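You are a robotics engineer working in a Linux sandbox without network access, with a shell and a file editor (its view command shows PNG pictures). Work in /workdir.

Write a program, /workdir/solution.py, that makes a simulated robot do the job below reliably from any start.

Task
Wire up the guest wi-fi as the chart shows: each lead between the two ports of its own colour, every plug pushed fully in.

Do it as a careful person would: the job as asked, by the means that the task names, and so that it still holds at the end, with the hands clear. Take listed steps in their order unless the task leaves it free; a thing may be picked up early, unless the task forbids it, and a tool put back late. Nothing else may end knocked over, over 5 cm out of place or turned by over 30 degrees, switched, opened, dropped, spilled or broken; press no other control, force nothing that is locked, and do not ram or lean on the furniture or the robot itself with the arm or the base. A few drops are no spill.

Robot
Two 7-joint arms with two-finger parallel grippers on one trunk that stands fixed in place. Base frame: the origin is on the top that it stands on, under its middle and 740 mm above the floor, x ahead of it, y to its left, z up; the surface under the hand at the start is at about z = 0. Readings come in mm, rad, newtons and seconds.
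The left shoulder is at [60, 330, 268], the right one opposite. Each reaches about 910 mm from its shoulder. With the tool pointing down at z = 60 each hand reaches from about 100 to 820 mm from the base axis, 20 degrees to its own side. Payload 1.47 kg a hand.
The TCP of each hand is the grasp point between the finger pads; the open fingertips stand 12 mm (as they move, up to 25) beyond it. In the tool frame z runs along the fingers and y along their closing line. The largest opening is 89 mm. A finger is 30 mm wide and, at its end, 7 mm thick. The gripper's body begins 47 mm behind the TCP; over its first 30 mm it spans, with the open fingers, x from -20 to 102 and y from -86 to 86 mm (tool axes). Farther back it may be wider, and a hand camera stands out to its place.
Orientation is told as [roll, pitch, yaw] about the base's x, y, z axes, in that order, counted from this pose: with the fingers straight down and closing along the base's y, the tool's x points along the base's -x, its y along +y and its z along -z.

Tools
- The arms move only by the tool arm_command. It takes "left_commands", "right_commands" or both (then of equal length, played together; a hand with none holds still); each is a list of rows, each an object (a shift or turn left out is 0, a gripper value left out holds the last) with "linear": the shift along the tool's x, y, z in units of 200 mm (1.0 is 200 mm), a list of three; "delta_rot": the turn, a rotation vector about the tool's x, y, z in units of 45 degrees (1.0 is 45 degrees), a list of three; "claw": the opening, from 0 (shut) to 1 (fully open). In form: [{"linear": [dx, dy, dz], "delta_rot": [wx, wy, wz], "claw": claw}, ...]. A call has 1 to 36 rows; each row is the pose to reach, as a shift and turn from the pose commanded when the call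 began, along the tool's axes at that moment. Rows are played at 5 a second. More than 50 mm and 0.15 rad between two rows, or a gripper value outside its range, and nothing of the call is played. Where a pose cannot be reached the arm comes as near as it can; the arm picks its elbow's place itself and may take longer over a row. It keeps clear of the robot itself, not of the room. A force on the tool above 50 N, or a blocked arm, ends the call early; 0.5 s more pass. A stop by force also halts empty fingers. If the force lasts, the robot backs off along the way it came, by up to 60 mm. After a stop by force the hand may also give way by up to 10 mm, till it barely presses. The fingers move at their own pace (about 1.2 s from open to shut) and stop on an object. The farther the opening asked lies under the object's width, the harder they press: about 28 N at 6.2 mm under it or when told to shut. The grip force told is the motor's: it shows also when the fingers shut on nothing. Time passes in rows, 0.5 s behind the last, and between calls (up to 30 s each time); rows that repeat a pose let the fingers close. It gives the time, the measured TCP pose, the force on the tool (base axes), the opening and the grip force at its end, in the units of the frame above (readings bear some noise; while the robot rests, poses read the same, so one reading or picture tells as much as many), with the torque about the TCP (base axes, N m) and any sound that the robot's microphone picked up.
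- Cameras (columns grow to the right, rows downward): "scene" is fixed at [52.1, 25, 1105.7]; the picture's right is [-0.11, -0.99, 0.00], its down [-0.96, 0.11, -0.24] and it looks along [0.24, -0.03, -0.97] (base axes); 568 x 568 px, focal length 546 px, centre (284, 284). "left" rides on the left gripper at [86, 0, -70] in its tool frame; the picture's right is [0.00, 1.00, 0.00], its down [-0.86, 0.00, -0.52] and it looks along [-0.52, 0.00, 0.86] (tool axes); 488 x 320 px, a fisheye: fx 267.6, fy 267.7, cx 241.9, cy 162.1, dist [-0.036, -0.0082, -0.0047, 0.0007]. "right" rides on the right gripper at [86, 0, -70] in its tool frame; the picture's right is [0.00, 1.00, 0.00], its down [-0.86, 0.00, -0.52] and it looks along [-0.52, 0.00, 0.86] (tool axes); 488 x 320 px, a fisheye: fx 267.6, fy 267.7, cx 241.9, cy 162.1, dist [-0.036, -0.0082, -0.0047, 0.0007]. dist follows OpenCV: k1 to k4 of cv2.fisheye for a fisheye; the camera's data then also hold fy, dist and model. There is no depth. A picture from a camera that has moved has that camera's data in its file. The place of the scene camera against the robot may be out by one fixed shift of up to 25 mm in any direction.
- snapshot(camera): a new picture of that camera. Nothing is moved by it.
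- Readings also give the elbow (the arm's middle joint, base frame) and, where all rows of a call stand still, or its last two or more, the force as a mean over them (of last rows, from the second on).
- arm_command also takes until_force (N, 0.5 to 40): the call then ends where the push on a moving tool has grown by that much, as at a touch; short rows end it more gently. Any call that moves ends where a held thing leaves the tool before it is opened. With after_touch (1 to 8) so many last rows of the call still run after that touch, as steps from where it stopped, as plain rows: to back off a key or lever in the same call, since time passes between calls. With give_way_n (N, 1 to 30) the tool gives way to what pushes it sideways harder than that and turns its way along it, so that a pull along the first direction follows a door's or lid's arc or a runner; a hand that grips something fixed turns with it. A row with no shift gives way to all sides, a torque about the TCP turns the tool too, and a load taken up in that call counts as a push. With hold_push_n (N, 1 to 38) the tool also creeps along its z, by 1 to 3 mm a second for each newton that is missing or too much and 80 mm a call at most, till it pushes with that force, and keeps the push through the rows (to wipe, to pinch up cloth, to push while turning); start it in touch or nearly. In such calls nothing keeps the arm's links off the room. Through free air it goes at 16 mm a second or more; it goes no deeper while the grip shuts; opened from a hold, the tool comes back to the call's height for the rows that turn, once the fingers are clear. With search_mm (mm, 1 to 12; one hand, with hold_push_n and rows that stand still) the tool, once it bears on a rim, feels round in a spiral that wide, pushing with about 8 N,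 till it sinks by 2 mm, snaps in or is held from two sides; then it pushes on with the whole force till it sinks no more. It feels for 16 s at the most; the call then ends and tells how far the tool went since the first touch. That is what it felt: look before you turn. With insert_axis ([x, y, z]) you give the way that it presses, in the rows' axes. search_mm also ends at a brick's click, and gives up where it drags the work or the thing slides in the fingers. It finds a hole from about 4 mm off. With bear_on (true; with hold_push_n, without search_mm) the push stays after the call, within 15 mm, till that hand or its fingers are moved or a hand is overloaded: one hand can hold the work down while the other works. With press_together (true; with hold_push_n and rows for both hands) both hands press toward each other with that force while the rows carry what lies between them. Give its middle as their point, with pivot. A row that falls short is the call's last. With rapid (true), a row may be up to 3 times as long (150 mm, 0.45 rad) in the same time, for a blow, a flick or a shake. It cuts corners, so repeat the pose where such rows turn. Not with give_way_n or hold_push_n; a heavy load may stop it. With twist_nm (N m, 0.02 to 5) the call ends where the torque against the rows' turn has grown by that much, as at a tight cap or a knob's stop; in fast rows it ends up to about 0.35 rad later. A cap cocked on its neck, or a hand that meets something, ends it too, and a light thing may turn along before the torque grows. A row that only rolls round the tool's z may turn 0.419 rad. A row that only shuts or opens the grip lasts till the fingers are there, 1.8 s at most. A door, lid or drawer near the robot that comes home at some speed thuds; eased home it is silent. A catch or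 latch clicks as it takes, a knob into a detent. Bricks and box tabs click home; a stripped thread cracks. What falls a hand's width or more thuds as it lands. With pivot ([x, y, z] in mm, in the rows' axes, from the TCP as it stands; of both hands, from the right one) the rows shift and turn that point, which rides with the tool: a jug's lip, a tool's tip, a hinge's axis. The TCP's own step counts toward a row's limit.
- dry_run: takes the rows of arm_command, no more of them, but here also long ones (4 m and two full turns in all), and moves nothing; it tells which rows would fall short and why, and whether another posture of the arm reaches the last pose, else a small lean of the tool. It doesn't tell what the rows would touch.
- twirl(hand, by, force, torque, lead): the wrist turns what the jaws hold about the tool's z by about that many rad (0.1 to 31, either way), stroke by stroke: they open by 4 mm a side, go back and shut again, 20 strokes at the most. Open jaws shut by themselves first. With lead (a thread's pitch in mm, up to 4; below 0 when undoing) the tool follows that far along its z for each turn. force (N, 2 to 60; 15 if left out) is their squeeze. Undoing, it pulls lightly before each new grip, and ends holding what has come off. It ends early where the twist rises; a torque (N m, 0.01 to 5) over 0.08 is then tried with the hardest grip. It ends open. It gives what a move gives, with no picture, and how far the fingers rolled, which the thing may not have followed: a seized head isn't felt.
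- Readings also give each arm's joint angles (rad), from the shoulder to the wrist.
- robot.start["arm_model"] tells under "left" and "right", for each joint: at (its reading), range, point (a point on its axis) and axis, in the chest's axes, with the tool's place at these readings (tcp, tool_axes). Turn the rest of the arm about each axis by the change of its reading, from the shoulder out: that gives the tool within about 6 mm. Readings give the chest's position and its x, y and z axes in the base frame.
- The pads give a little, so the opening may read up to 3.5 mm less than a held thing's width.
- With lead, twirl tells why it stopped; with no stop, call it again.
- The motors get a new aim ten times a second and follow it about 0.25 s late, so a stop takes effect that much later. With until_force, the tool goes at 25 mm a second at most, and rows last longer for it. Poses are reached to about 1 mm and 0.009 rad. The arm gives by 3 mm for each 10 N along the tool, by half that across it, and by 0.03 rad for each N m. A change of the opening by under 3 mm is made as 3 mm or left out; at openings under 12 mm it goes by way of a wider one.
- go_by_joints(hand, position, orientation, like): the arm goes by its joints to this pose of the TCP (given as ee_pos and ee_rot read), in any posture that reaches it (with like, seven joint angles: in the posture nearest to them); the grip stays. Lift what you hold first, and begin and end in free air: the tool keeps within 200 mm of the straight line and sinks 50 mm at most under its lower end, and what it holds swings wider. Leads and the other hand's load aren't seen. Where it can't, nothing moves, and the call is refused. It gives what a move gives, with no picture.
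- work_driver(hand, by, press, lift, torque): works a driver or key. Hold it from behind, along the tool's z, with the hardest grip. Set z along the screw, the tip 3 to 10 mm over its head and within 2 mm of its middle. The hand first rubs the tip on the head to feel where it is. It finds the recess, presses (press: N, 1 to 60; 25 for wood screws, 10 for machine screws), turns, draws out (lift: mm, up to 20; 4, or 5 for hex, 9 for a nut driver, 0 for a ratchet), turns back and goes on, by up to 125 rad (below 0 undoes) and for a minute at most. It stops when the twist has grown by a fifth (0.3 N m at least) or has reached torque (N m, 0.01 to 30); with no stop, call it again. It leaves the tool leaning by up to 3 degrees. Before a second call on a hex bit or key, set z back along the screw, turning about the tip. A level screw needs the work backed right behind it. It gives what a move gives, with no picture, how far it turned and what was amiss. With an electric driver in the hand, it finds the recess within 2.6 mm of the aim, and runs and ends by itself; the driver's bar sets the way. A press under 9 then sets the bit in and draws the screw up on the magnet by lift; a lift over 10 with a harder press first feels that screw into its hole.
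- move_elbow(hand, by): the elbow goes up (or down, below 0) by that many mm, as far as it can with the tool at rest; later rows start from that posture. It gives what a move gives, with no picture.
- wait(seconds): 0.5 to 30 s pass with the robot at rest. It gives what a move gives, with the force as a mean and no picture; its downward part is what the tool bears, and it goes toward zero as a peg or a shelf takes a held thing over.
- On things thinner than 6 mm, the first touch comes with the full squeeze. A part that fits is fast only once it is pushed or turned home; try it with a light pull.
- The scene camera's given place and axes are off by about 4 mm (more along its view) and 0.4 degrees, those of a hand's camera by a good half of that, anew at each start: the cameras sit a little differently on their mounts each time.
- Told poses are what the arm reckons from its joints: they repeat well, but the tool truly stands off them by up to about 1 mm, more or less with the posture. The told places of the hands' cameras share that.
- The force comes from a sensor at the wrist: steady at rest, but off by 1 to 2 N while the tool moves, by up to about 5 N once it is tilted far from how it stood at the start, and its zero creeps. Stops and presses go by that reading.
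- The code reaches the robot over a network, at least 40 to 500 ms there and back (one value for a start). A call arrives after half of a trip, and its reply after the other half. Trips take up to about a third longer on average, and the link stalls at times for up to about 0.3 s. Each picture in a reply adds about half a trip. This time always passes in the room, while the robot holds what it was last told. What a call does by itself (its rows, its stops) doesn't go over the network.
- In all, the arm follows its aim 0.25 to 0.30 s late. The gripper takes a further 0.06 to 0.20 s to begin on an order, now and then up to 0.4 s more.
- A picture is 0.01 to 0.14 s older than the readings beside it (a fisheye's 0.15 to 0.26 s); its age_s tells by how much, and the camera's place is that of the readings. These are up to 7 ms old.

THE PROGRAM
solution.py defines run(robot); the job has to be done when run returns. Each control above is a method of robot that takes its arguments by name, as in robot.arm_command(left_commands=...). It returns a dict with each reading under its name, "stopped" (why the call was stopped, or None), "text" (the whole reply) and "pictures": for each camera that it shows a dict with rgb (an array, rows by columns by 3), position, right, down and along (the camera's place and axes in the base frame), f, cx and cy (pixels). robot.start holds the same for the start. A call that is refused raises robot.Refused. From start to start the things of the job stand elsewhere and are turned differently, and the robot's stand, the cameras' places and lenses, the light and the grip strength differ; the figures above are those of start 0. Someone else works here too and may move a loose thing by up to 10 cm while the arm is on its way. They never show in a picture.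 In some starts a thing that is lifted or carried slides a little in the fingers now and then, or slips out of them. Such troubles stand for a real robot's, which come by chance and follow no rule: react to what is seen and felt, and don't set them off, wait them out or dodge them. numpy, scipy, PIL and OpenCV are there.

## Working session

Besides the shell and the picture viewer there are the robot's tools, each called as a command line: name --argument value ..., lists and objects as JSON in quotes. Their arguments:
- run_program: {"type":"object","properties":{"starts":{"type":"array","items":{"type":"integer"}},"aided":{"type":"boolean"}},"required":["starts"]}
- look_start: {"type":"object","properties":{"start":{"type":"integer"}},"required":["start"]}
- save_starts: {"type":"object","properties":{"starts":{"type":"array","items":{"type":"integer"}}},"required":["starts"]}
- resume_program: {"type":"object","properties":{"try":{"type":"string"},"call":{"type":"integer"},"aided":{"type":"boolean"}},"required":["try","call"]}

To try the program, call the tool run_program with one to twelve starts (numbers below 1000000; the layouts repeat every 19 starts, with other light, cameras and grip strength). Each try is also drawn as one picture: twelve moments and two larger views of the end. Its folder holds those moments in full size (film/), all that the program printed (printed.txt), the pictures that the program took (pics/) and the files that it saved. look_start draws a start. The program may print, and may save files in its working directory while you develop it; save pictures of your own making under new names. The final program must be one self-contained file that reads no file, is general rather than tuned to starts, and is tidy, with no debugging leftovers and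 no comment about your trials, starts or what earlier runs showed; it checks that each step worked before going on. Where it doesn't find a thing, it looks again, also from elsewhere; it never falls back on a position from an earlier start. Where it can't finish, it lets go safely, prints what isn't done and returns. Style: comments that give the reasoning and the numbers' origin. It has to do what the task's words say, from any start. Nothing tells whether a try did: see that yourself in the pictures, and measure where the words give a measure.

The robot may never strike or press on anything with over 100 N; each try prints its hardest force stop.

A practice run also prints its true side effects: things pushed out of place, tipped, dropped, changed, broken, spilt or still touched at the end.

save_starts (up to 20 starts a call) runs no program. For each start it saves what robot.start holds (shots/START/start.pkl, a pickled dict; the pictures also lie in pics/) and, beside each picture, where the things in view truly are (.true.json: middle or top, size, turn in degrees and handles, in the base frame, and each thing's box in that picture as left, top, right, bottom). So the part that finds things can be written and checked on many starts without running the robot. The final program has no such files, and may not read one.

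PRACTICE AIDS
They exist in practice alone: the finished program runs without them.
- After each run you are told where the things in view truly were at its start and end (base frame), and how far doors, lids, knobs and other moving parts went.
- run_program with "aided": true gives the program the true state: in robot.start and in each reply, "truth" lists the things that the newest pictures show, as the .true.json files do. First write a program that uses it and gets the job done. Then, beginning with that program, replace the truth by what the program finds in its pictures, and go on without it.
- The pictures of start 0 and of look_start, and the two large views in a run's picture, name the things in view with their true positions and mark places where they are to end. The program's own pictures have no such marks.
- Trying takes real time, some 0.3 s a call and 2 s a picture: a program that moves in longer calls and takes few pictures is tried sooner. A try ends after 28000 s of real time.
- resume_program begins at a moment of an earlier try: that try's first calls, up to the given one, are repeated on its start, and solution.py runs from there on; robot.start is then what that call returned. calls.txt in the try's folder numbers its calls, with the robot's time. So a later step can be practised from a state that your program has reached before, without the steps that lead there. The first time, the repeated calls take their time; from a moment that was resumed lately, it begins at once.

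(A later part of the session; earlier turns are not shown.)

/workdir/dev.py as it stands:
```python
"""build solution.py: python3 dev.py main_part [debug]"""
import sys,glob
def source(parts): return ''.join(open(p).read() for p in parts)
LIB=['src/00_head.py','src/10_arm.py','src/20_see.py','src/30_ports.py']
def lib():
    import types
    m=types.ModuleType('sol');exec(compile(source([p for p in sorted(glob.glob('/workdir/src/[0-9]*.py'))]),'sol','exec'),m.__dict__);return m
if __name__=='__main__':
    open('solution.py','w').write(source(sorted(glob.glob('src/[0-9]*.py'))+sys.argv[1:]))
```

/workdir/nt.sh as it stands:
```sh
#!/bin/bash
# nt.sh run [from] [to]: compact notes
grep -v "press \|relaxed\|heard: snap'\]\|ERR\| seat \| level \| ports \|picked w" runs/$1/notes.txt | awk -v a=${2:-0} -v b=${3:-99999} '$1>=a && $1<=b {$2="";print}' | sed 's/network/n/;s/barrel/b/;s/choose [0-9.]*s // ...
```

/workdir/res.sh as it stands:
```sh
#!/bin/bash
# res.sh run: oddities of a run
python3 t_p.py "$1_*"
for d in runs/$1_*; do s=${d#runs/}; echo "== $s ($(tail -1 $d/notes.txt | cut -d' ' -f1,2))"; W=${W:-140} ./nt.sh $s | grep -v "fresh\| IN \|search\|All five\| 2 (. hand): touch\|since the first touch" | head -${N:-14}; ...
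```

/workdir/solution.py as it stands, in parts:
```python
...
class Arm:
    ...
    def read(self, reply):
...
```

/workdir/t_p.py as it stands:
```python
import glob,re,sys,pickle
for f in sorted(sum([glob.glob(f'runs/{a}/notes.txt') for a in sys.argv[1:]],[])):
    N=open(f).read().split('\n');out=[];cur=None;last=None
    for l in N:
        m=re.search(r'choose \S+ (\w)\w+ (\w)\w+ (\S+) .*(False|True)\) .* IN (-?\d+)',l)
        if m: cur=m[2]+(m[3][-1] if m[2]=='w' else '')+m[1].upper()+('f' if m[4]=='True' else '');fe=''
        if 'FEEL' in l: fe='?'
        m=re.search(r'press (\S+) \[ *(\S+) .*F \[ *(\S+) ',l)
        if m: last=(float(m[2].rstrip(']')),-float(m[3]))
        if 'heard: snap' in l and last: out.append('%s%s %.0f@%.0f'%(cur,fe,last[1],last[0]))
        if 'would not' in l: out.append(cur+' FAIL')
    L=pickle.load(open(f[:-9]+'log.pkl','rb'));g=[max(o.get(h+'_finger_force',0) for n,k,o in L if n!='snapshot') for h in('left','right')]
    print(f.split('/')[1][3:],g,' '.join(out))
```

run_program --starts '[30417,30403,30413,30401,30408,30416]' --aided true

```text
start 30417: the program ran to its end; ended at 867 s after 428 calls; force stops 0; side effects: none; picture: runs/017_start30417/film.png
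truly, at the start (base frame, mm): green lead middle [245.0, 166.0, 3.0]; green plug middle [356.0, 194.0, 7.0], turned -107.0 degrees; green plug middle [322.0, 80.0, 7.0], turned -107.0 degrees; yellow lead middle [154.0, -59.0, 3.0]; yellow plug middle [211.0, 41.0, 7.0], turned -61.0 degrees; yellow plug middle [269.0, -65.0, 7.0], turned -61.0 degrees; blue lead middle [242.0, -8.0, 3.0]; blue plug middle [365.0, 11.0, 7.0], turned -115.0 degrees; blue plug middle [305.0, -116.0, 7.0], turned -115.0 degrees; red lead middle [252.0, -288.0, 3.0]; red plug middle [350.0, -195.0, 6.0], turned -83.0 degrees; red plug middle [370.0, -354.0, 6.0], turned -83.0 degrees; white lead middle [129.0, -493.0, 3.0]; white plug middle [175.0, -382.0, 5.0], turned -55.0 degrees; white plug middle [250.0, -488.0, 5.0], turned -55.0 degrees
truly, at the end (base frame, mm): green lead middle [311.0, 230.0, 33.0]; green plug middle [408.0, 280.0, 50.0], turned -90.0 degrees; green plug middle [408.0, 180.0, 50.0], turned -89.0 degrees; yellow lead middle [311.0, 50.0, 32.0]; yellow plug middle [408.0, 100.0, 50.0], turned -90.0 degrees; yellow plug middle [408.0, 0.0, 50.0], turned -90.0 degrees; blue lead middle [311.0, -151.0, 27.0]; blue plug middle [408.0, -75.0, 50.0], turned -90.0 degrees; blue plug middle [408.0, -235.0, 50.0], turned -91.0 degrees; red lead middle [314.0, -269.0, 27.0]; red plug middle [407.0, -145.0, 50.0], turned -90.0 degrees; red plug middle [407.0, -395.0, 50.0], turned -90.0 degrees; white lead middle [312.0, -384.0, 31.0]; white plug middle [406.0, -295.0, 50.0], turned -90.0 degrees; white plug middle [406.0, -475.0, 49.0], turned -91.0 degrees
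blue plug: it was not to be seen where it had been
blue plug: it was not to be seen where it had been
yellow plug: it slipped out of the fingers
yellow plug: it slipped out of the fingers
yellow plug: it slipped out of the fingers
white plug: it slipped out of the fingers
white plug: it was not to be seen where it had been
All five leads are plugged in.

start 30403: the program ran to its end; ended at 1331 s after 615 calls; force stops 0; side effects: none; picture: runs/017_start30403/film.png
truly, at the start (base frame, mm): green lead middle [128.0, 126.0, 3.0]; green plug middle [222.0, 191.0, 7.0], turned -86.0 degrees; green plug middle [230.0, 72.0, 7.0], turned -86.0 degrees; yellow lead middle [260.0, 44.0, 4.0]; yellow plug middle [373.0, 42.0, 7.0], turned -120.0 degrees; yellow plug middle [313.0, -62.0, 7.0], turned -120.0 degrees; blue lead middle [240.0, -73.0, 3.0]; blue plug middle [353.0, -19.0, 7.0], turned -98.0 degrees; blue plug middle [332.0, -157.0, 7.0], turned -98.0 degrees; red lead middle [253.0, -283.0, 3.0]; red plug middle [357.0, -196.0, 6.0], turned -86.0 degrees; red plug middle [367.0, -356.0, 6.0], turned -86.0 degrees; white lead middle [215.0, -516.0, 3.0]; white plug middle [301.0, -433.0, 5.0], turned -79.0 degrees; white plug middle [327.0, -560.0, 5.0], turned -79.0 degrees
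truly, at the end (base frame, mm): green lead middle [313.0, 225.0, 28.0]; green plug middle [408.0, 280.0, 50.0], turned -90.0 degrees; green plug middle [408.0, 180.0, 50.0], turned -89.0 degrees; yellow lead middle [310.0, 56.0, 32.0]; yellow plug middle [408.0, 100.0, 50.0], turned -90.0 degrees; yellow plug middle [408.0, 0.0, 50.0], turned -90.0 degrees; blue lead middle [312.0, -156.0, 23.0]; blue plug middle [408.0, -75.0, 50.0], turned -90.0 degrees; blue plug middle [408.0, -235.0, 50.0], turned -91.0 degrees; red lead middle [314.0, -270.0, 29.0]; red plug middle [407.0, -145.0, 50.0], turned -89.0 degrees; red plug middle [407.0, -395.0, 50.0], turned -90.0 degrees; white lead middle [312.0, -384.0, 31.0]; white plug middle [406.0, -295.0, 50.0], turned -90.0 degrees; white plug middle [406.0, -475.0, 50.0], turned -91.0 degrees
white plug: it would not go into the white usb-c port at y = -295
yellow plug: it was not to be seen where it had been
yellow plug: it was not to be seen where it had been
yellow plug: it slipped out of the fingers
yellow plug: it slipped out of the fingers
green plug: it slipped out of the fingers
green plug: it was not to be seen where it had been
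yellow plug: it was not to be seen where it had been
blue plug: it slipped out of the fingers
green plug: it was not to be seen where it had been
green plug: it slipped out of the fingers
green plug: it was not to be seen where it had been
green plug: it slipped out of the fingers
green plug: it slipped out of the fingers
All five leads are plugged in.

start 30413: the program ran to its end; ended at 1234 s after 529 calls; force stops 0; side effects: none; picture: runs/017_start30413/film.png
truly, at the start (base frame, mm): green lead middle [171.0, 208.0, 4.0]; green plug middle [251.0, 291.0, 7.0], turned -75.0 degrees; green plug middle [281.0, 176.0, 8.0], turned -74.0 degrees; yellow lead middle [255.0, 134.0, 3.0]; yellow plug middle [367.0, 162.0, 7.0], turned -108.0 degrees; yellow plug middle [331.0, 48.0, 7.0], turned -107.0 degrees; blue lead middle [205.0, -60.0, 3.0]; blue plug middle [322.0, -16.0, 7.0], turned -103.0 degrees; blue plug middle [290.0, -152.0, 7.0], turned -103.0 degrees; red lead middle [241.0, -139.0, 4.0]; red plug middle [364.0, -83.0, 6.0], turned -102.0 degrees; red plug middle [330.0, -240.0, 6.0], turned -102.0 degrees; white lead middle [200.0, -557.0, 3.0]; white plug middle [238.0, -443.0, 5.0], turned -51.0 degrees; white plug middle [320.0, -544.0, 5.0], turned -51.0 degrees
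truly, at the end (base frame, mm): green lead middle [315.0, 220.0, 25.0]; green plug middle [408.0, 280.0, 50.0], turned -90.0 degrees; green plug middle [408.0, 180.0, 50.0], turned -89.0 degrees; yellow lead middle [311.0, 49.0, 31.0]; yellow plug middle [408.0, 100.0, 50.0], turned -90.0 degrees; yellow plug middle [408.0, 0.0, 50.0], turned -89.0 degrees; blue lead middle [309.0, -155.0, 28.0]; blue plug middle [408.0, -75.0, 50.0], turned -90.0 degrees; blue plug middle [408.0, -235.0, 50.0], turned -91.0 degrees; red lead middle [315.0, -270.0, 26.0]; red plug middle [407.0, -145.0, 50.0], turned -90.0 degrees; red plug middle [407.0, -395.0, 50.0], turned -90.0 degrees; white lead middle [312.0, -385.0, 32.0]; white plug middle [406.0, -295.0, 50.0], turned -90.0 degrees; white plug middle [406.0, -475.0, 50.0], turned -91.0 degrees
white plug: it slipped out of the fingers
green plug: it was not to be seen where it had been
green plug: it slipped out of the fingers
green plug: it slipped out of the fingers
red plug: it was not to be seen where it had been
red plug: the right arm took another posture than planned
white plug: it was not to be seen where it had been
green plug: the fingers closed to 16.4 mm, which is not its width
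red plug: it was not to be seen where it had been
blue plug: it was not to be seen where it had been
red plug: it was not to be seen where it had been
red plug: it slipped out of the fingers
red plug: it was not to be seen where it had been
green plug: it was not to be seen where it had been
red plug: it was not to be seen where it had been
red plug: it was not to be seen where it had been
All five leads are plugged in.

start 30401: the program ran to its end; ended at 1000 s after 503 calls; force stops 0; side effects: none; picture: runs/017_start30401/film.png
truly, at the start (base frame, mm): green lead middle [222.0, 155.0, 3.0]; green plug middle [315.0, 222.0, 7.0], turned -85.0 degrees; green plug middle [325.0, 103.0, 7.0], turned -85.0 degrees; yellow lead middle [198.0, 104.0, 4.0]; yellow plug middle [308.0, 140.0, 7.0], turned -103.0 degrees; yellow plug middle [280.0, 24.0, 7.0], turned -104.0 degrees; blue lead middle [249.0, -138.0, 3.0]; blue plug middle [300.0, -23.0, 7.0], turned -58.0 degrees; blue plug middle [374.0, -142.0, 7.0], turned -58.0 degrees; red lead middle [158.0, -185.0, 3.0]; red plug middle [272.0, -113.0, 6.0], turned -94.0 degrees; red plug middle [260.0, -273.0, 6.0], turned -94.0 degrees; white lead middle [154.0, -495.0, 3.0]; white plug middle [242.0, -414.0, 5.0], turned -80.0 degrees; white plug middle [265.0, -542.0, 5.0], turned -80.0 degrees
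truly, at the end (base frame, mm): green lead middle [313.0, 228.0, 29.0]; green plug middle [408.0, 280.0, 50.0], turned -90.0 degrees; green plug middle [408.0, 180.0, 50.0], turned -89.0 degrees; yellow lead middle [311.0, 49.0, 30.0]; yellow plug middle [408.0, 100.0, 50.0], turned -90.0 degrees; yellow plug middle [408.0, 0.0, 50.0], turned -89.0 degrees; blue lead middle [310.0, -155.0, 26.0]; blue plug middle [408.0, -75.0, 50.0], turned -90.0 degrees; blue plug middle [408.0, -235.0, 50.0], turned -91.0 degrees; red lead middle [314.0, -269.0, 28.0]; red plug middle [407.0, -145.0, 50.0], turned -90.0 degrees; red plug middle [406.0, -395.0, 49.0], turned -90.0 degrees; white lead middle [313.0, -384.0, 30.0]; white plug middle [406.0, -295.0, 50.0], turned -90.0 degrees; white plug middle [406.0, -475.0, 50.0], turned -90.0 degrees
green plug: it was not to be seen where it had been
green plug: it slipped out of the fingers
blue plug: it would not go into the blue network port at y = -235
blue plug: it slipped out of the fingers
blue plug: it slipped out of the fingers
green plug: it would not go into the green network port at y = 180
green plug: it slipped out of the fingers
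red plug: it was not to be seen where it had been
green plug: it slipped out of the fingers
white plug: it was not to be seen where it had been
white plug: it slipped out of the fingers
All five leads are plugged in.

start 30408: the program ran to its end; ended at 694 s after 374 calls; force stops 0; side effects: none; picture: runs/017_start30408/film.png
truly, at the start (base frame, mm): green lead middle [232.0, 412.0, 3.0]; green plug middle [347.0, 412.0, 7.0], turned -122.0 degrees; green plug middle [282.0, 307.0, 7.0], turned -123.0 degrees; yellow lead middle [233.0, 262.0, 3.0]; yellow plug middle [293.0, 360.0, 7.0], turned -63.0 degrees; yellow plug middle [348.0, 254.0, 7.0], turned -63.0 degrees; blue lead middle [254.0, 59.0, 3.0]; blue plug middle [372.0, 103.0, 7.0], turned -103.0 degrees; blue plug middle [339.0, -33.0, 7.0], turned -103.0 degrees; red lead middle [233.0, -58.0, 4.0]; red plug middle [311.0, 67.0, 6.0], turned -79.0 degrees; red plug middle [342.0, -90.0, 6.0], turned -79.0 degrees; white lead middle [160.0, -194.0, 3.0]; white plug middle [244.0, -108.0, 5.0], turned -77.0 degrees; white plug middle [274.0, -235.0, 5.0], turned -77.0 degrees
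truly, at the end (base frame, mm): green lead middle [311.0, 431.0, 33.0]; green plug middle [408.0, 480.0, 50.0], turned -91.0 degrees; green plug middle [408.0, 380.0, 50.0], turned -90.0 degrees; yellow lead middle [311.0, 249.0, 32.0]; yellow plug middle [408.0, 300.0, 50.0], turned -90.0 degrees; yellow plug middle [408.0, 200.0, 50.0], turned -89.0 degrees; blue lead middle [309.0, 44.0, 27.0]; blue plug middle [408.0, 125.0, 50.0], turned -89.0 degrees; blue plug middle [408.0, -35.0, 50.0], turned -90.0 degrees; red lead middle [318.0, -84.0, 31.0]; red plug middle [407.0, 55.0, 50.0], turned -90.0 degrees; red plug middle [407.0, -195.0, 50.0], turned -90.0 degrees; white lead middle [312.0, -184.0, 30.0]; white plug middle [406.0, -95.0, 49.0], turned -90.0 degrees; white plug middle [406.0, -275.0, 50.0], turned -91.0 degrees
green plug: it slipped out of the fingers
yellow plug: it was not to be seen where it had been
yellow plug: it was not to be seen where it had been
white plug: it was not to be seen where it had been
white plug: it slipped out of the fingers
All five leads are plugged in.

start 30416: the program ran to its end; ended at 874 s after 425 calls; force stops 0; side effects: none; picture: runs/017_start30416/film.png
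truly, at the start (base frame, mm): green lead middle [216.0, 348.0, 3.0]; green plug middle [282.0, 442.0, 7.0], turned -66.0 degrees; green plug middle [330.0, 332.0, 7.0], turned -66.0 degrees; yellow lead middle [264.0, 219.0, 9.0]; yellow plug middle [362.0, 277.0, 7.0], turned -92.0 degrees; yellow plug middle [358.0, 157.0, 7.0], turned -92.0 degrees; blue lead middle [216.0, 57.0, 3.0]; blue plug middle [298.0, 153.0, 7.0], turned -75.0 degrees; blue plug middle [334.0, 18.0, 7.0], turned -75.0 degrees; red lead middle [165.0, -136.0, 3.0]; red plug middle [291.0, -88.0, 6.0], turned -106.0 degrees; red plug middle [248.0, -242.0, 6.0], turned -106.0 degrees; white lead middle [260.0, -316.0, 2.0]; white plug middle [310.0, -196.0, 5.0], turned -64.0 degrees; white plug middle [368.0, -313.0, 5.0], turned -64.0 degrees
truly, at the end (base frame, mm): green lead middle [311.0, 330.0, 32.0]; green plug middle [408.0, 380.0, 50.0], turned -90.0 degrees; green plug middle [408.0, 280.0, 50.0], turned -89.0 degrees; yellow lead middle [312.0, 147.0, 41.0]; yellow plug middle [408.0, 200.0, 50.0], turned -90.0 degrees; yellow plug middle [408.0, 100.0, 50.0], turned -89.0 degrees; blue lead middle [309.0, -55.0, 28.0]; blue plug middle [408.0, 25.0, 50.0], turned -90.0 degrees; blue plug middle [408.0, -135.0, 50.0], turned -91.0 degrees; red lead middle [314.0, -169.0, 29.0]; red plug middle [407.0, -45.0, 50.0], turned -90.0 degrees; red plug middle [407.0, -295.0, 50.0], turned -90.0 degrees; white lead middle [315.0, -300.0, 28.0]; white plug middle [406.0, -195.0, 50.0], turned -90.0 degrees; white plug middle [406.0, -375.0, 50.0], turned -91.0 degrees
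red plug: it slipped out of the fingers
green plug: it was not to be seen where it had been
yellow plug: it slipped out of the fingers
red plug: it slipped out of the fingers
All five leads are plugged in.
```

```bash
cd /workdir; ./res.sh 017 | head -80; python3 dev.py; wc -l solution.py; python3 -c "import ast;ast.parse(open('solution.py').read())"; awk 'length>120' solution.py | wc -l; grep -n -i "debug\|fault\|open(\|start [0-9]\|trial" solution.py | head -20
```

```text
_start30401 [28.8, 28.7] waR 13@-4 bR FAIL bR 9@-5 rR 14@-4 bL 9@-5 yL 9@-5 gL FAIL yL? 15@-2 gL? 19@-6 rRf 14@-5 wcR 12@-2 gLf 9@-5
_start30403 [28.5, 29.0] waR 11@-4 wcRf FAIL rR 11@-3 wcRf 13@-4 gL 17@-4 yR? 32@-3 bR? 18@-6 rR 19@-2 yR 9@-4 bRf? 24@-4 gLf 15@-2
_start30408 [28.8, 28.5] gL 10@-6 yL? 27@2 bL 14@-2 bL 20@0 rR 13@-3 yLf 10@-5 gL? 22@-4 waRf 14@-5 rLf 16@-0 wcRf 14@-3
_start30413 [28.5, 28.5] rR 16@-1 yL 13@-2 gLf 18@-5 yL 18@-5 waR 20@-3 wcRf? 5@-6 bR 9@-4 bL 8@-4 gLf 19@-7 rR 20@-3
_start30416 [28.4, 28.9] waR? 28@-0 rR 19@-3 bR 8@-4 gL 17@-6 gLf? 13@-6 bL 8@-3 yL? 26@-6 yL 11@-5 wcRf 8@-3 rRf 8@-3
_start30417 [28.6, 28.6] rR 12@-3 rR 20@-3 bR 14@-1 bR 9@-4 waRf? 12@-6 yL? 26@-1 yR 9@-4 gLf 10@-5 gLf 17@-0 wcR 13@-3
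== 017_start30401 (503 1000)
1 # ['head pan,tilt: [-0.342,1.051]']
2 # ['head pan,tilt: [-0.342,1.051]']
4 # ['head pan,tilt: [-0.342,1.051]']
5 # ['head pan,tilt: [-0.342,1.051]']
7 # ['head pan,tilt: [-0.342,1.051]']
8 # ['head pan,tilt: [-0.342,1.051]']
9 # ['head pan,tilt: [-0.342,1.051]']
11 # ['head pan,tilt: [-0.342,1.051]']
13 # ['head pan,tilt: [-0.342,1.051]']
14 # ['head pan,tilt: [-0.342,1.051]']
15 # ['head pan,tilt: [-0.342,1.051]']
17 # ['head pan,tilt: [-0.342,1.051]']
18 # ['head pan,tilt: [-0.342,1.051]']
19 # ['head pan,tilt: [-0.342,1.051]']
== 017_start30403 (615 1331)
66 FAULT slide 1.6 -0.06 1.3
73 FEEL
75 PRINT white plug: it would not go into the white usb-c port at y = -295
85 FAULT slide -1.1 -0.03 0.5
145 FAULT moved [-12 62 0]
149 PRINT yellow plug: it was not to be seen where it had been
158 FAULT slide 1.1 -0.13 0.7
165 FEEL
174 FEEL
200 R yellow n [315 -63] yaw -34 sc 0.85 (21,1.3,0,0,F) o28 gc 0.0 cost 5.7 plan 0.0 MOVE[301 32]
200 FAULT moved [-74 -37 0]
202 PRINT yellow plug: it was not to be seen where it had been
204 R yellow n [316 -63] yaw -33 sc 0.85 (21,1.3,0,0,F) o28 gc 0.0 cost 5.7 plan 0.0 MOVE[301 32]
210 FAULT drop [300 -7 97]
== 017_start30408 (374 694)
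44 FAULT drop [363 476 95]
46 PRINT green plug: it slipped out of the fingers
69 L yellow n [325 312] yaw 26 sc 0.95 (13,1.3,0.45,0,F) o28 gc 12.8 cost 18.8 plan 3.5 SLIDE[304 247]
69 FAULT moved [-27 56 0]
72 PRINT yellow plug: it was not to be seen where it had been
72 L yellow n [346 341] yaw 26 sc 0.97 (46,1.3,0,0,F) o23 gc 6.5 cost 13.3 plan 0.0 SLIDE[286 256]
72 FAULT moved [-8 85 0]
74 PRINT yellow plug: it was not to be seen where it had been
77 FAULT slide -1.6 -0.10 0.4
89 FEEL
134 FAULT slide -0.2 0.07 0.9
176 R white usb-a [259 -294] yaw 11 sc 0.98 (21,1.3,0.25,0,T) o30 gc 4.2 cost 7.7 plan 0.0 MOVE[288 -259]
176 FAULT moved [-22 -61 0]
178 PRINT white plug: it was not to be seen where it had been
== 017_start30413 (529 1234)
55 FAULT slide -0.2 -0.14 1.7
59 FAULT drop [363 -482 94]
61 PRINT white plug: it slipped out of the fingers
90 L yellow n [374 159] yaw -18 sc 0.94 (21,4.8,-0.15,0,T) o28 gc 6.4 cost 8.9 plan 0.0 MOVE[298 105]
90 R blue n [328 -18] yaw -17 sc 0.83 (21,1.3,0,0,F) o24 gc 0.4 cost 7.0 plan 0.0 MOVE[302 -70]
90 choose: none 2.1s
108 L yellow n [374 159] yaw -19 sc 0.95 (21,4.8,-0.15,0,T) o28 gc 6.4 cost 8.8 plan 0.0 MOVE[298 105]
128 L yellow n [375 160] yaw 5 sc 0.98 (21,1.3,0,0,F) o28 gc 0.0 cost 4.9 plan 0.0 MOVE[302 75]
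139 L green n [266 180] yaw -13 sc 0.99 (21,1.3,0,0,T) o28 gc 8.0 cost 17.7 plan 0.0 SLIDE[235 141]
139 FAULT moved [-31 64 0]
141 PRINT green plug: it was not to be seen where it had been
184 L green n [258 303] yaw 56 sc 0.95 (21,1.3,0.25,0,F) o28 gc 4.2 cost 7.8 plan 5.5 MOVE[312 275]
200 FAULT slide -3.2 0.13 1.5
204 FAULT drop [318 276 95]
== 017_start30416 (425 874)
43 FAULT slide 1.4 -0.10 0.7
49 FEEL
74 FAULT slide -3.0 -0.06 1.0
91 FAULT drop [326 -64 96]
92 # ['heard: thud']
93 PRINT red plug: it slipped out of the fingers
161 L green n [260 396] yaw 47 sc 0.97 (21,4.8,0.25,0,T) o28 gc 15.2 cost 21.3 plan 2.4 SLIDE[283 354]
161 FAULT moved [-27 -52 0]
164 PRINT green plug: it was not to be seen where it had been
183 FAULT slide 2.9 0.03 0.1
187 FAULT drop [320 204 94]
188 # ['heard: thud']
189 PRINT yellow plug: it slipped out of the fingers
1513 solution.py
0
```

```bash
cd /workdir; sed -n 1,420p solution.py
```

```text
"""Plug five coloured leads into the ports of their own colours.

1. The hand cameras find the row of boxes and measure all ten ports. The same pictures tell
   how each camera sits on its mount, which makes the ports good to under a millimetre.
2. The loose plugs are found by their outlines. Of all ways to take one, the cheapest is
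   chosen that keeps the arm off the walls and hangs no cord over a plug still to be taken.
   A plug that cannot go straight to its port is first laid down in a better place.
3. Each plug is looked at again from right above, gripped, checked by its width, and pushed
   into its port under force control until it is heard to snap in.
4. At the end every port is looked at, and a plug that seems loose is pressed again.

Lengths are in mm, angles in rad and forces in N, all in the robot's base frame.
"""
from collections import Counter, namedtuple
from itertools import product

import cv2
import numpy as np
from scipy.optimize import least_squares
from scipy.spatial.transform import Rotation

# ----------------------------------------------------------------------------- arms

DOWN = np.diag([-1.0, 1.0, -1.0])   # tool axes with the fingers straight down
FULL_OPENING = 89.0
FINGER = 7.0          # thickness of a fingertip
# Shoulder, elbow and wrist housings, as the scene camera shows them: drums of 48 mm
# radius that reach 105 mm outward and 60 mm inward along their joint's axis.
DRUM_RADIUS, DRUM_OUT, DRUM_IN = 48.0, 105.0, 60.0
# Corners of the gripper's body with its camera (tool axes).
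HAND_CORNERS = np.array([(x, y, z) for x, y in ((-25, -86), (-25, 86), (105, -30), (105, 30))
                         for z in (-47, -110)], float)
HIGH = 170.0          # TCP height for changes of posture, which may sag by 50 mm
CHART = 520.0         # up to here the hand stays clear of the chart behind the boxes
SWING = 110.0         # how far the controller may swing the elbow on its own
WALL_MARGIN = 8.0     # on top of the drums, whose real corners are rounded
# Near a joint's limit the controller swings the elbow to get away from it; only the
# elbow joint itself, which that would not relieve, may be used almost to its end.
JOINT_MARGINS = np.array([0.2, 0.2, 0.2, 0.05, 0.2, 0.2, 0.2])


def reach(opening):
    """How far the fingertips stand beyond the TCP: they swing on links of about 55 mm."""
    return 25.0 - 13.0 * (max(opening - 5.0, 0.0) / 84.0) ** 2


def turn(vector):
    return cv2.Rodrigues(np.asarray(vector, float))[0]


def turn_between(first, second):
    """Rotation vector (base axes) that takes one orientation to the other."""
    return Rotation.from_matrix(second @ np.swapaxes(first, -1, -2)).as_rotvec()


def wrap(angle):
    return (angle + np.pi) % (2 * np.pi) - np.pi


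def heading(yaw):
    return np.array([np.cos(yaw), np.sin(yaw), 0.0])


def attitude(yaw, pitch=0.0, roll=0.0):
    """Tool axes; a positive pitch leans the wrist ahead, so the camera looks more steeply."""
    return Rotation.from_euler("xyz", [roll, pitch, yaw]).as_matrix() @ DOWN


def pose(point, yaw=0.0, pitch=0.0, roll=0.0):
    return np.array(point, float), attitude(yaw, pitch, roll)


def raised(goal, height=HIGH):
    return np.array([*goal[0][:2], max(goal[0][2], height)]), goal[1]


def near(first, second, distance, angle):
    return (np.linalg.norm(first[0] - second[0]) < distance
            and np.linalg.norm(turn_between(first[1], second[1])) < angle)


def between(first, second, step, angle):
    """Evenly spaced poses after `first` up to `second`."""
    shift, swing = second[0] - first[0], turn_between(first[1], second[1])
    count = int(max(1, np.ceil(np.linalg.norm(shift) / step), np.ceil(np.linalg.norm(swing) / angle)))
    return [(first[0] + shift * k / count, turn(swing * k / count) @ first[1])
            for k in range(1, count + 1)]


class Trouble(Exception):
    """A step did not work; the caller looks again and tries anew."""


class Arm:
    """One arm: its readings, a model of its joints, and moves that keep it off the walls.

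    The controller follows rows with the least joint motion, so the same rule run on
    the model tells beforehand where the elbow will be.
    """

    def __init__(self, robot, name):
        self.robot, self.name = robot, name
        self.side = 1.0 if name == "left" else -1.0
        model = robot.start["arm_model"][name]
        chest = np.array(robot.start["chest axes"]).T
        origin = np.array(robot.start["chest position"])
        self.zero = np.array(model["at"])
        self.limits = np.array(model["range"])
        self.points = np.array(model["point"]) @ chest.T + origin
        axes = np.array(model["axis"]) @ chest.T
        self.axes = axes / np.linalg.norm(axes, axis=1, keepdims=True)
        self.tool = (chest @ model["tcp"] + origin, chest @ np.array(model["tool_axes"]).T)
        self.shoulder = self.points[0]
        # Whether a plug was heard to snap in, or to pop out, since these were last cleared.
        self.snapped = self.popped = False
        self.read(robot.start)
        self.aim = self.pose
        self.wall = 0.0
        self.mount = np.zeros(6)    # the camera's shift and turn on its mount, in its own axes

    def read(self, reply):
        self.snapped |= "snap" in reply.get("heard", "")
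        self.popped |= "pop" in reply.get("heard", "")
        self.joints = np.array(reply[self.name + "_joint angles"])
        self.pose = (np.array(reply[self.name + "_ee_pos"]),
                     Rotation.from_euler("xyz", reply[self.name + "_ee_rot"]).as_matrix() @ DOWN)
        self.width = reply[self.name + "_width"]
        self.force = np.array(reply.get(self.name + "_mean force", reply[self.name + "_wrist_force"]))

    # ---- the model; every method takes a whole batch of postures

    def chain(self, joints):
        """Tool place, tool axes, joint points and joint axes."""
        rotation = np.tile(np.eye(3), (len(joints), 1, 1))
        shift = np.zeros((len(joints), 3))
        points, axes = [], []
        for k in range(7):
            points.append(rotation @ self.points[k] + shift)
            axes.append(rotation @ self.axes[k])
            step = Rotation.from_rotvec(axes[k] * (joints[:, k:k + 1] - self.zero[k])).as_matrix()
            rotation = step @ rotation
            shift = np.einsum("nij,nj->ni", step, shift - points[k]) + points[k]
        return (rotation @ self.tool[0] + shift, rotation @ self.tool[1],
                np.stack(points, 1), np.stack(axes, 1))

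    def toward(self, joints, goal):
        """One least-motion step to a pose; also tells how far off it was (mm)."""
        place, tool, points, axes = self.chain(joints)
        lever = 200.0   # makes radians comparable with millimetres
        jacobian = np.concatenate([np.cross(axes, place[:, None] - points), axes * lever], 2)
        miss = np.concatenate([goal[0] - place, turn_between(tool, goal[1]) * lever], 1)
        normal = np.swapaxes(jacobian, 1, 2) @ jacobian + np.eye(6)
        step = (jacobian @ np.linalg.solve(normal, miss[..., None]))[..., 0]
        step /= np.maximum(1.0, np.abs(step).max(1, keepdims=True) / 0.5)
        return joints + step, np.linalg.norm(miss, axis=1)

    def outreach(self, joints):
        """How far the arm stands out toward its own wall."""
        place, tool, points, axes = self.chain(joints)
        y, lean = self.side * points[..., 1], axes[..., 1]
        drums = y + np.maximum(DRUM_OUT * lean, -DRUM_IN * lean) \
            + DRUM_RADIUS * np.sqrt(np.maximum(0.0, 1 - lean ** 2))
        hand = self.side * (place[:, 1:2] + tool[:, 1] @ HAND_CORNERS.T)
        return np.concatenate([drums[:, 1::2], y[:, 2:3] + DRUM_IN, hand], 1).max(1)

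    def self_clearance(self, joints):
        """Room between hand or wrist and the arm's own shoulder and column.

        Without it the controller swings the elbow aside on its own, perhaps into the wall.
        """
        place, tool, points, axes = self.chain(joints)
        hand = place[:, None] + HAND_CORNERS @ np.swapaxes(tool, 1, 2)
        wrist = points[:, 5:6] + self.side * axes[:, 5:6] * np.array([[-DRUM_IN], [20.0], [DRUM_OUT]])
        offsets = np.concatenate([hand, wrist], 1) - self.shoulder
        along = np.clip((offsets * axes[:, 1:2]).sum(2, keepdims=True), -DRUM_OUT, DRUM_OUT)
        drum = np.linalg.norm(offsets - along * axes[:, 1:2], axis=2)
        column = np.linalg.norm(np.maximum(offsets, (-np.inf, -np.inf, 0.0)), axis=2)
        needed = [88.0] * len(HAND_CORNERS) + [120.0] * 3
        return (np.minimum(drum, column) - needed).min(1)

    def slack(self, joints):
        """Room to spare, in mm or its like; below zero the posture is not allowed."""
        points = self.chain(joints)[2]
        free = np.minimum(joints - self.limits[:, 0], self.limits[:, 1] - joints) - JOINT_MARGINS
        wall = self.wall - WALL_MARGIN - self.outreach(joints)
        # Far from the wall a swing of the elbow does no harm, so the hand may come closer.
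        own = self.self_clearance(joints) + np.clip((wall - SWING) / 2, 0.0, 15.0)
        # The elbow stays up and away from the camera mast, the wrist short of the chart.
        return np.minimum.reduce([wall, own, free.min(1) * 300, (self.side * points[:, 2:4, 1]).min(1) - 150.0,
                                  points[:, 3, 2] - 400.0, CHART - points[:, 5, 0]])

    def safety(self, joints):
        """Like the slack, but asks only that the arm cannot strike the wall."""
        return np.maximum(self.slack(joints) + WALL_MARGIN, self.wall - SWING - self.outreach(joints))

    def follow(self, joints, start, path, room=None):
        """End postures after straight moves through `path`, and the least room on the way."""
        least = np.full(len(joints), np.inf)
        for goal in path:
            for step in [*between(start, goal, 25.0, 0.12), goal]:
                joints, _ = self.toward(joints, step)
                least = np.minimum(least, (room or self.slack)(joints))
            joints, miss = self.toward(joints, goal)
            least[miss > 6.0] = -np.inf
            start = goal
        return joints, least

    def postures(self, goal):
        """Elbow-up postures that reach a pose, spread over the elbow's swing."""
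        offset = goal[0] - self.shoulder
        bearing = -self.side * np.arctan2(offset[1], offset[0])
        joints = np.array([(bearing + twist + swing, lean, -twist, 2.6, 0.0, 0.8, 0.0)
                           for twist in np.linspace(-1.5, 1.5, 11) for lean in (-0.8, -0.3, 0.3)
                           for swing in (-0.3, 0.3)])
        tool = self.chain(joints)[1]
        spin = np.einsum("nij,j->ni", np.swapaxes(tool, 1, 2), goal[1][:, 0])
        joints[:, 6] = self.side * np.arctan2(spin[:, 1], spin[:, 0])
        for _ in range(12):
            joints, miss = self.toward(joints, goal)
        joints[:, 0::2] = wrap(joints[:, 0::2])
        return joints[(miss < 1.0) & (np.abs(joints[:, [0, 2, 4]]).max(1) < 2.3) & (self.slack(joints) > 0)]

    def plan(self, path):
        """How to run through `path` with room to spare: (cost, posture to take above path[0]).

        The posture is None where plain rows from here will do; the plan is None where
        nothing will.
        """
        least = self.follow(self.joints[None], self.aim, path)[1][0]
        if least > 12.0:
            return 0.0, None
        options = self.postures(raised(path[0]))
        if len(options):
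            spare = np.minimum(self.follow(options, raised(path[0]), path)[1], self.slack(options))
            # On its way there by joints the arm must clear the wall, the boxes and the chart.
            start = self.follow(self.joints[None], self.aim, [raised(self.aim)])[0]
            for share in np.linspace(0.1, 0.9, 9):
                joints = start + share * (options - start)
                place = self.chain(joints)[0]
                spare = np.minimum(spare, self.wall - self.outreach(joints))
                spare[(place[:, 2] < HIGH - 40.0) | (place[:, 0] > CHART)] = -np.inf
            cost = 1.0 + 0.5 * np.abs(options - start).max(1) + np.maximum(0.0, 25.0 - spare) / 5
            cost[spare <= (least + 5.0 if least > 0 else 0.0)] = np.inf
            best = int(np.argmin(cost))
            if cost[best] < (3.0 + (12.0 - least) / 2 if least > 0 else np.inf):
                return cost[best], options[best]
        return (3.0 + (12.0 - least) / 2, None) if least > 0 else None

    # ---- moves

    def rows(self, path, opening=None, step=40.0, hold=0):
        start, rows = self.aim, []
        for goal in path:
            for place, tool in between(start, goal, step, 0.13):
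                rows.append({"linear": (self.aim[1].T @ (place - self.aim[0]) / 200).tolist(),
                             "delta_rot": (self.aim[1].T @ turn_between(self.aim[1], tool)
                                           / (np.pi / 4)).tolist()})
            start = goal
        if opening is not None:
            for row in rows:
                row["claw"] = opening / FULL_OPENING
        return rows + rows[-1:] * hold

    def move(self, *path, opening=None, step=40.0, hold=0, **options):
        """Straight moves through the poses of `path`; tells whether the call ran to its end."""
        rows = self.rows(path, opening, step, hold)
        if len(rows) > 36:
            way = [self.aim, *path]
            fine = [p for a, b in zip(way, way[1:]) for p in between(a, b, step + 0.01, 0.131)]
            return (self.move(*fine[:30], opening=opening, step=step + 0.1, **options)
                    and self.move(*fine[30:], opening=opening, step=step + 0.1, hold=hold, **options))
        reply = self.robot.arm_command(**{self.name + "_commands": rows}, **options)
        self.read(reply)
        done = not reply["stopped"] and "approached as far as" not in reply["text"]
        self.aim = path[-1] if done and "hold_push_n" not in options else self.pose
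        return done

    def grip(self, opening):
        self.move(self.aim, opening=opening)

    def is_safe(self, path):
        return self.follow(self.joints[None], self.aim, path, self.safety)[1][0] > 0

    def check_way(self, path):
        if not self.is_safe(path):
            raise Trouble("the %s arm took another posture than planned" % self.name)

    def begin(self, path, plan, opening=None):
        """Go to the first pose of a planned path, in the posture that the plan asks for."""
        if plan[1] is not None:
            if self.aim[0][2] < HIGH - 5.0:
                self.move(raised(self.aim))
            place, tool = raised(path[0])
            angles = Rotation.from_matrix(tool @ DOWN).as_euler("xyz")
            try:
                self.read(self.robot.go_by_joints(hand=self.name, position=place.tolist(),
                                                  orientation=angles.tolist(), like=plan[1].tolist()))
            except self.robot.Refused as refusal:
                raise Trouble("the %s arm cannot change its posture: %s" % (self.name, refusal))
            self.aim = self.pose
            self.check_way(path)
        # The last row is repeated so that the arm is at rest for a picture.
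        if not self.move(path[0], opening=opening, hold=1):
            raise Trouble("the %s arm did not get to its place" % self.name)
        if not near(self.aim, self.pose, 2.0, 0.02):
            # A push may have left the commanded pose elsewhere; in free air the reading is right.
            self.aim = self.pose
            self.move(path[0], hold=1)
        if opening is not None and abs(opening - self.width) > 4.0:
            self.grip(opening)

    def go(self, *choices, opening=None):
        """Go to one of several poses; earlier ones are better, and so are easier ones."""
        plans = []
        for rank, goal in enumerate(choices):
            plan = self.plan([goal])
            if plan is not None:
                swing = np.linalg.norm(turn_between(self.aim[1], goal[1]))
                plans.append((plan[0] + rank + 2.0 * (swing > 2.0), goal, plan))
            if plans and min(cost for cost, _, _ in plans) <= rank + 1:
                break
        if plans:
            _, goal, plan = min(plans, key=lambda entry: entry[0])
            return self.begin([goal], plan, opening)
        # From a cramped posture the way by joints sags far, so it has to begin higher up.
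        lifted = raised(self.aim, 2 * HIGH)
        if self.aim[0][2] > 1.8 * HIGH or not (self.is_safe([lifted]) and self.move(lifted)):
            raise Trouble("the %s arm has no room for this move" % self.name)
        self.go(*choices, opening=opening)

    def look(self):
        return View(self.robot.snapshot(camera=self.name)["pictures"][self.name], self)

# ----------------------------------------------------------------------------- pictures

# Hue of each lead in degrees, how far a pixel may be off it, and its least brightness (the
# table's is 1). Yellow is kept narrow because the wooden board lies at about 33 degrees,
# and yellow and red must be brighter because those plugs tint the shadow round them.
HUES = {"green": (147, 22, 0.15), "yellow": (50, 11, 0.45), "blue": (216, 18, 0.15), "red": (1, 14, 0.22)}
COLOURS = (*HUES, "white")
UP = np.array([0.0, 0.0, 1.0])


def ramp(value, low, high):
    return np.clip((value - low) / (high - low), 0.0, 1.0).astype(np.float32)


def blur(image, sigma):
    return cv2.GaussianBlur(image, (0, 0), sigma)


def grid(centre, first, second, half_first, half_second, step):
    """Points of a flat patch: columns run along `first`, rows along `second`."""
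    a, b = (np.arange(-round(half / step), round(half / step) + 1) * step
            for half in (half_first, half_second))
    return centre + a[None, :, None] * first + b[:, None, None] * second


def best_match(image, template):
    """Best normalised correlation, and its offset from the image's middle in pixels."""
    scores = cv2.matchTemplate(image, template, cv2.TM_CCOEFF_NORMED)
    _, score, _, (column, row) = cv2.minMaxLoc(scores)
    if not (0 < column < scores.shape[1] - 1 and 0 < row < scores.shape[0] - 1):
        return 0.0, np.zeros(2)
    vertex = [(a - c) / min(2 * (a - 2 * b + c), -1e-9) for a, b, c in
              (scores[row, column - 1:column + 2], scores[row - 1:row + 2, column])]
    return score, np.array([column, row]) + vertex - (np.array(scores.shape[::-1]) - 1) / 2


class View:
    """One picture of a hand camera, with the geometry to measure in it."""

    def __init__(self, picture, arm):
        self.picture, self.arm = picture, arm
        self.tool, self.opening = arm.pose, arm.width
        left, _, right = np.linalg.svd(np.stack([picture[k] for k in ("right", "down", "along")], 1))
        self.told_axes = left @ right
        rgb = picture["rgb"].astype(np.float32)
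        # The grey table fills the rows farthest from the fingers: it sets white and exposure.
        near = rgb[:120, 60:-60].reshape(-1, 3)
        plain = near[np.ptp(near, axis=1) <= np.maximum(0.3 * near.max(1), np.ptp(near, axis=1).min())]
        rgb /= np.maximum(np.percentile(plain, 60, axis=0), 20.0).astype(np.float32)
        hue, saturation, self.value = cv2.split(cv2.cvtColor(rgb, cv2.COLOR_RGB2HSV))
        self.maps = {colour: ramp(saturation, 0.2, 0.55) * ramp(self.value, dim, dim + 0.25)
                     * ramp(np.abs((hue - middle + 180) % 360 - 180), spread + 2, spread - 3)
                     for colour, (middle, spread, dim) in HUES.items()}
        # Where leads of other colours are, with the pixel of blur along their edges.
        self.foreign = {colour: cv2.dilate(np.maximum.reduce([self.maps[c] for c in HUES if c != colour]), None)
                        for colour in COLOURS}
        self.maps["white"] = rgb.min(2)
        self.grey = np.log(rgb.mean(2) + 0.02)     # white things stand out by a ratio of brightness

    def place(self, mount=None):
        """Camera position and axes, corrected by how the camera sits on its mount."""
        mount = self.arm.mount if mount is None else mount
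        return self.picture["position"] + self.told_axes @ mount[:3], self.told_axes @ turn(mount[3:])

    def project(self, points, mount=None):
        origin, axes = self.place(mount)
        local, lens = (np.asarray(points) - origin) @ axes, self.picture
        radius = np.hypot(local[..., 0], local[..., 1]) + 1e-9
        angle = np.minimum(np.arctan2(radius, local[..., 2]), 1.3)
        scale = angle * np.polyval([*lens["dist"][::-1], 1.0], angle ** 2) / radius
        return local[..., :2] * scale[..., None] * (lens["f"], lens["fy"]) + (lens["cx"], lens["cy"])

    def along_sight(self, points, height):
        """Where the lines of sight through these points pass a given height."""
        eye = self.place()[0]
        return eye + (points - eye) * (eye[2] - height) / (eye[2] - points[..., 2:])

    def sample(self, image, points):
        pixels = self.project(points).astype(np.float32)
        return cv2.remap(image, pixels, None, cv2.INTER_LINEAR, borderMode=cv2.BORDER_CONSTANT)

    def shows(self, points):
        """Which points are in the picture and not behind the fingers."""
        u, v = np.moveaxis(self.project(points), -1, 0)
        rows, columns = self.value.shape
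        edge_u, edge_v = np.minimum(u, columns - 1 - u), np.minimum(v, rows - 1 - v)
        inside = (edge_u > 1) & (edge_v > 1) & (edge_u + 0.7 * edge_v > 32)   # corners are black
```

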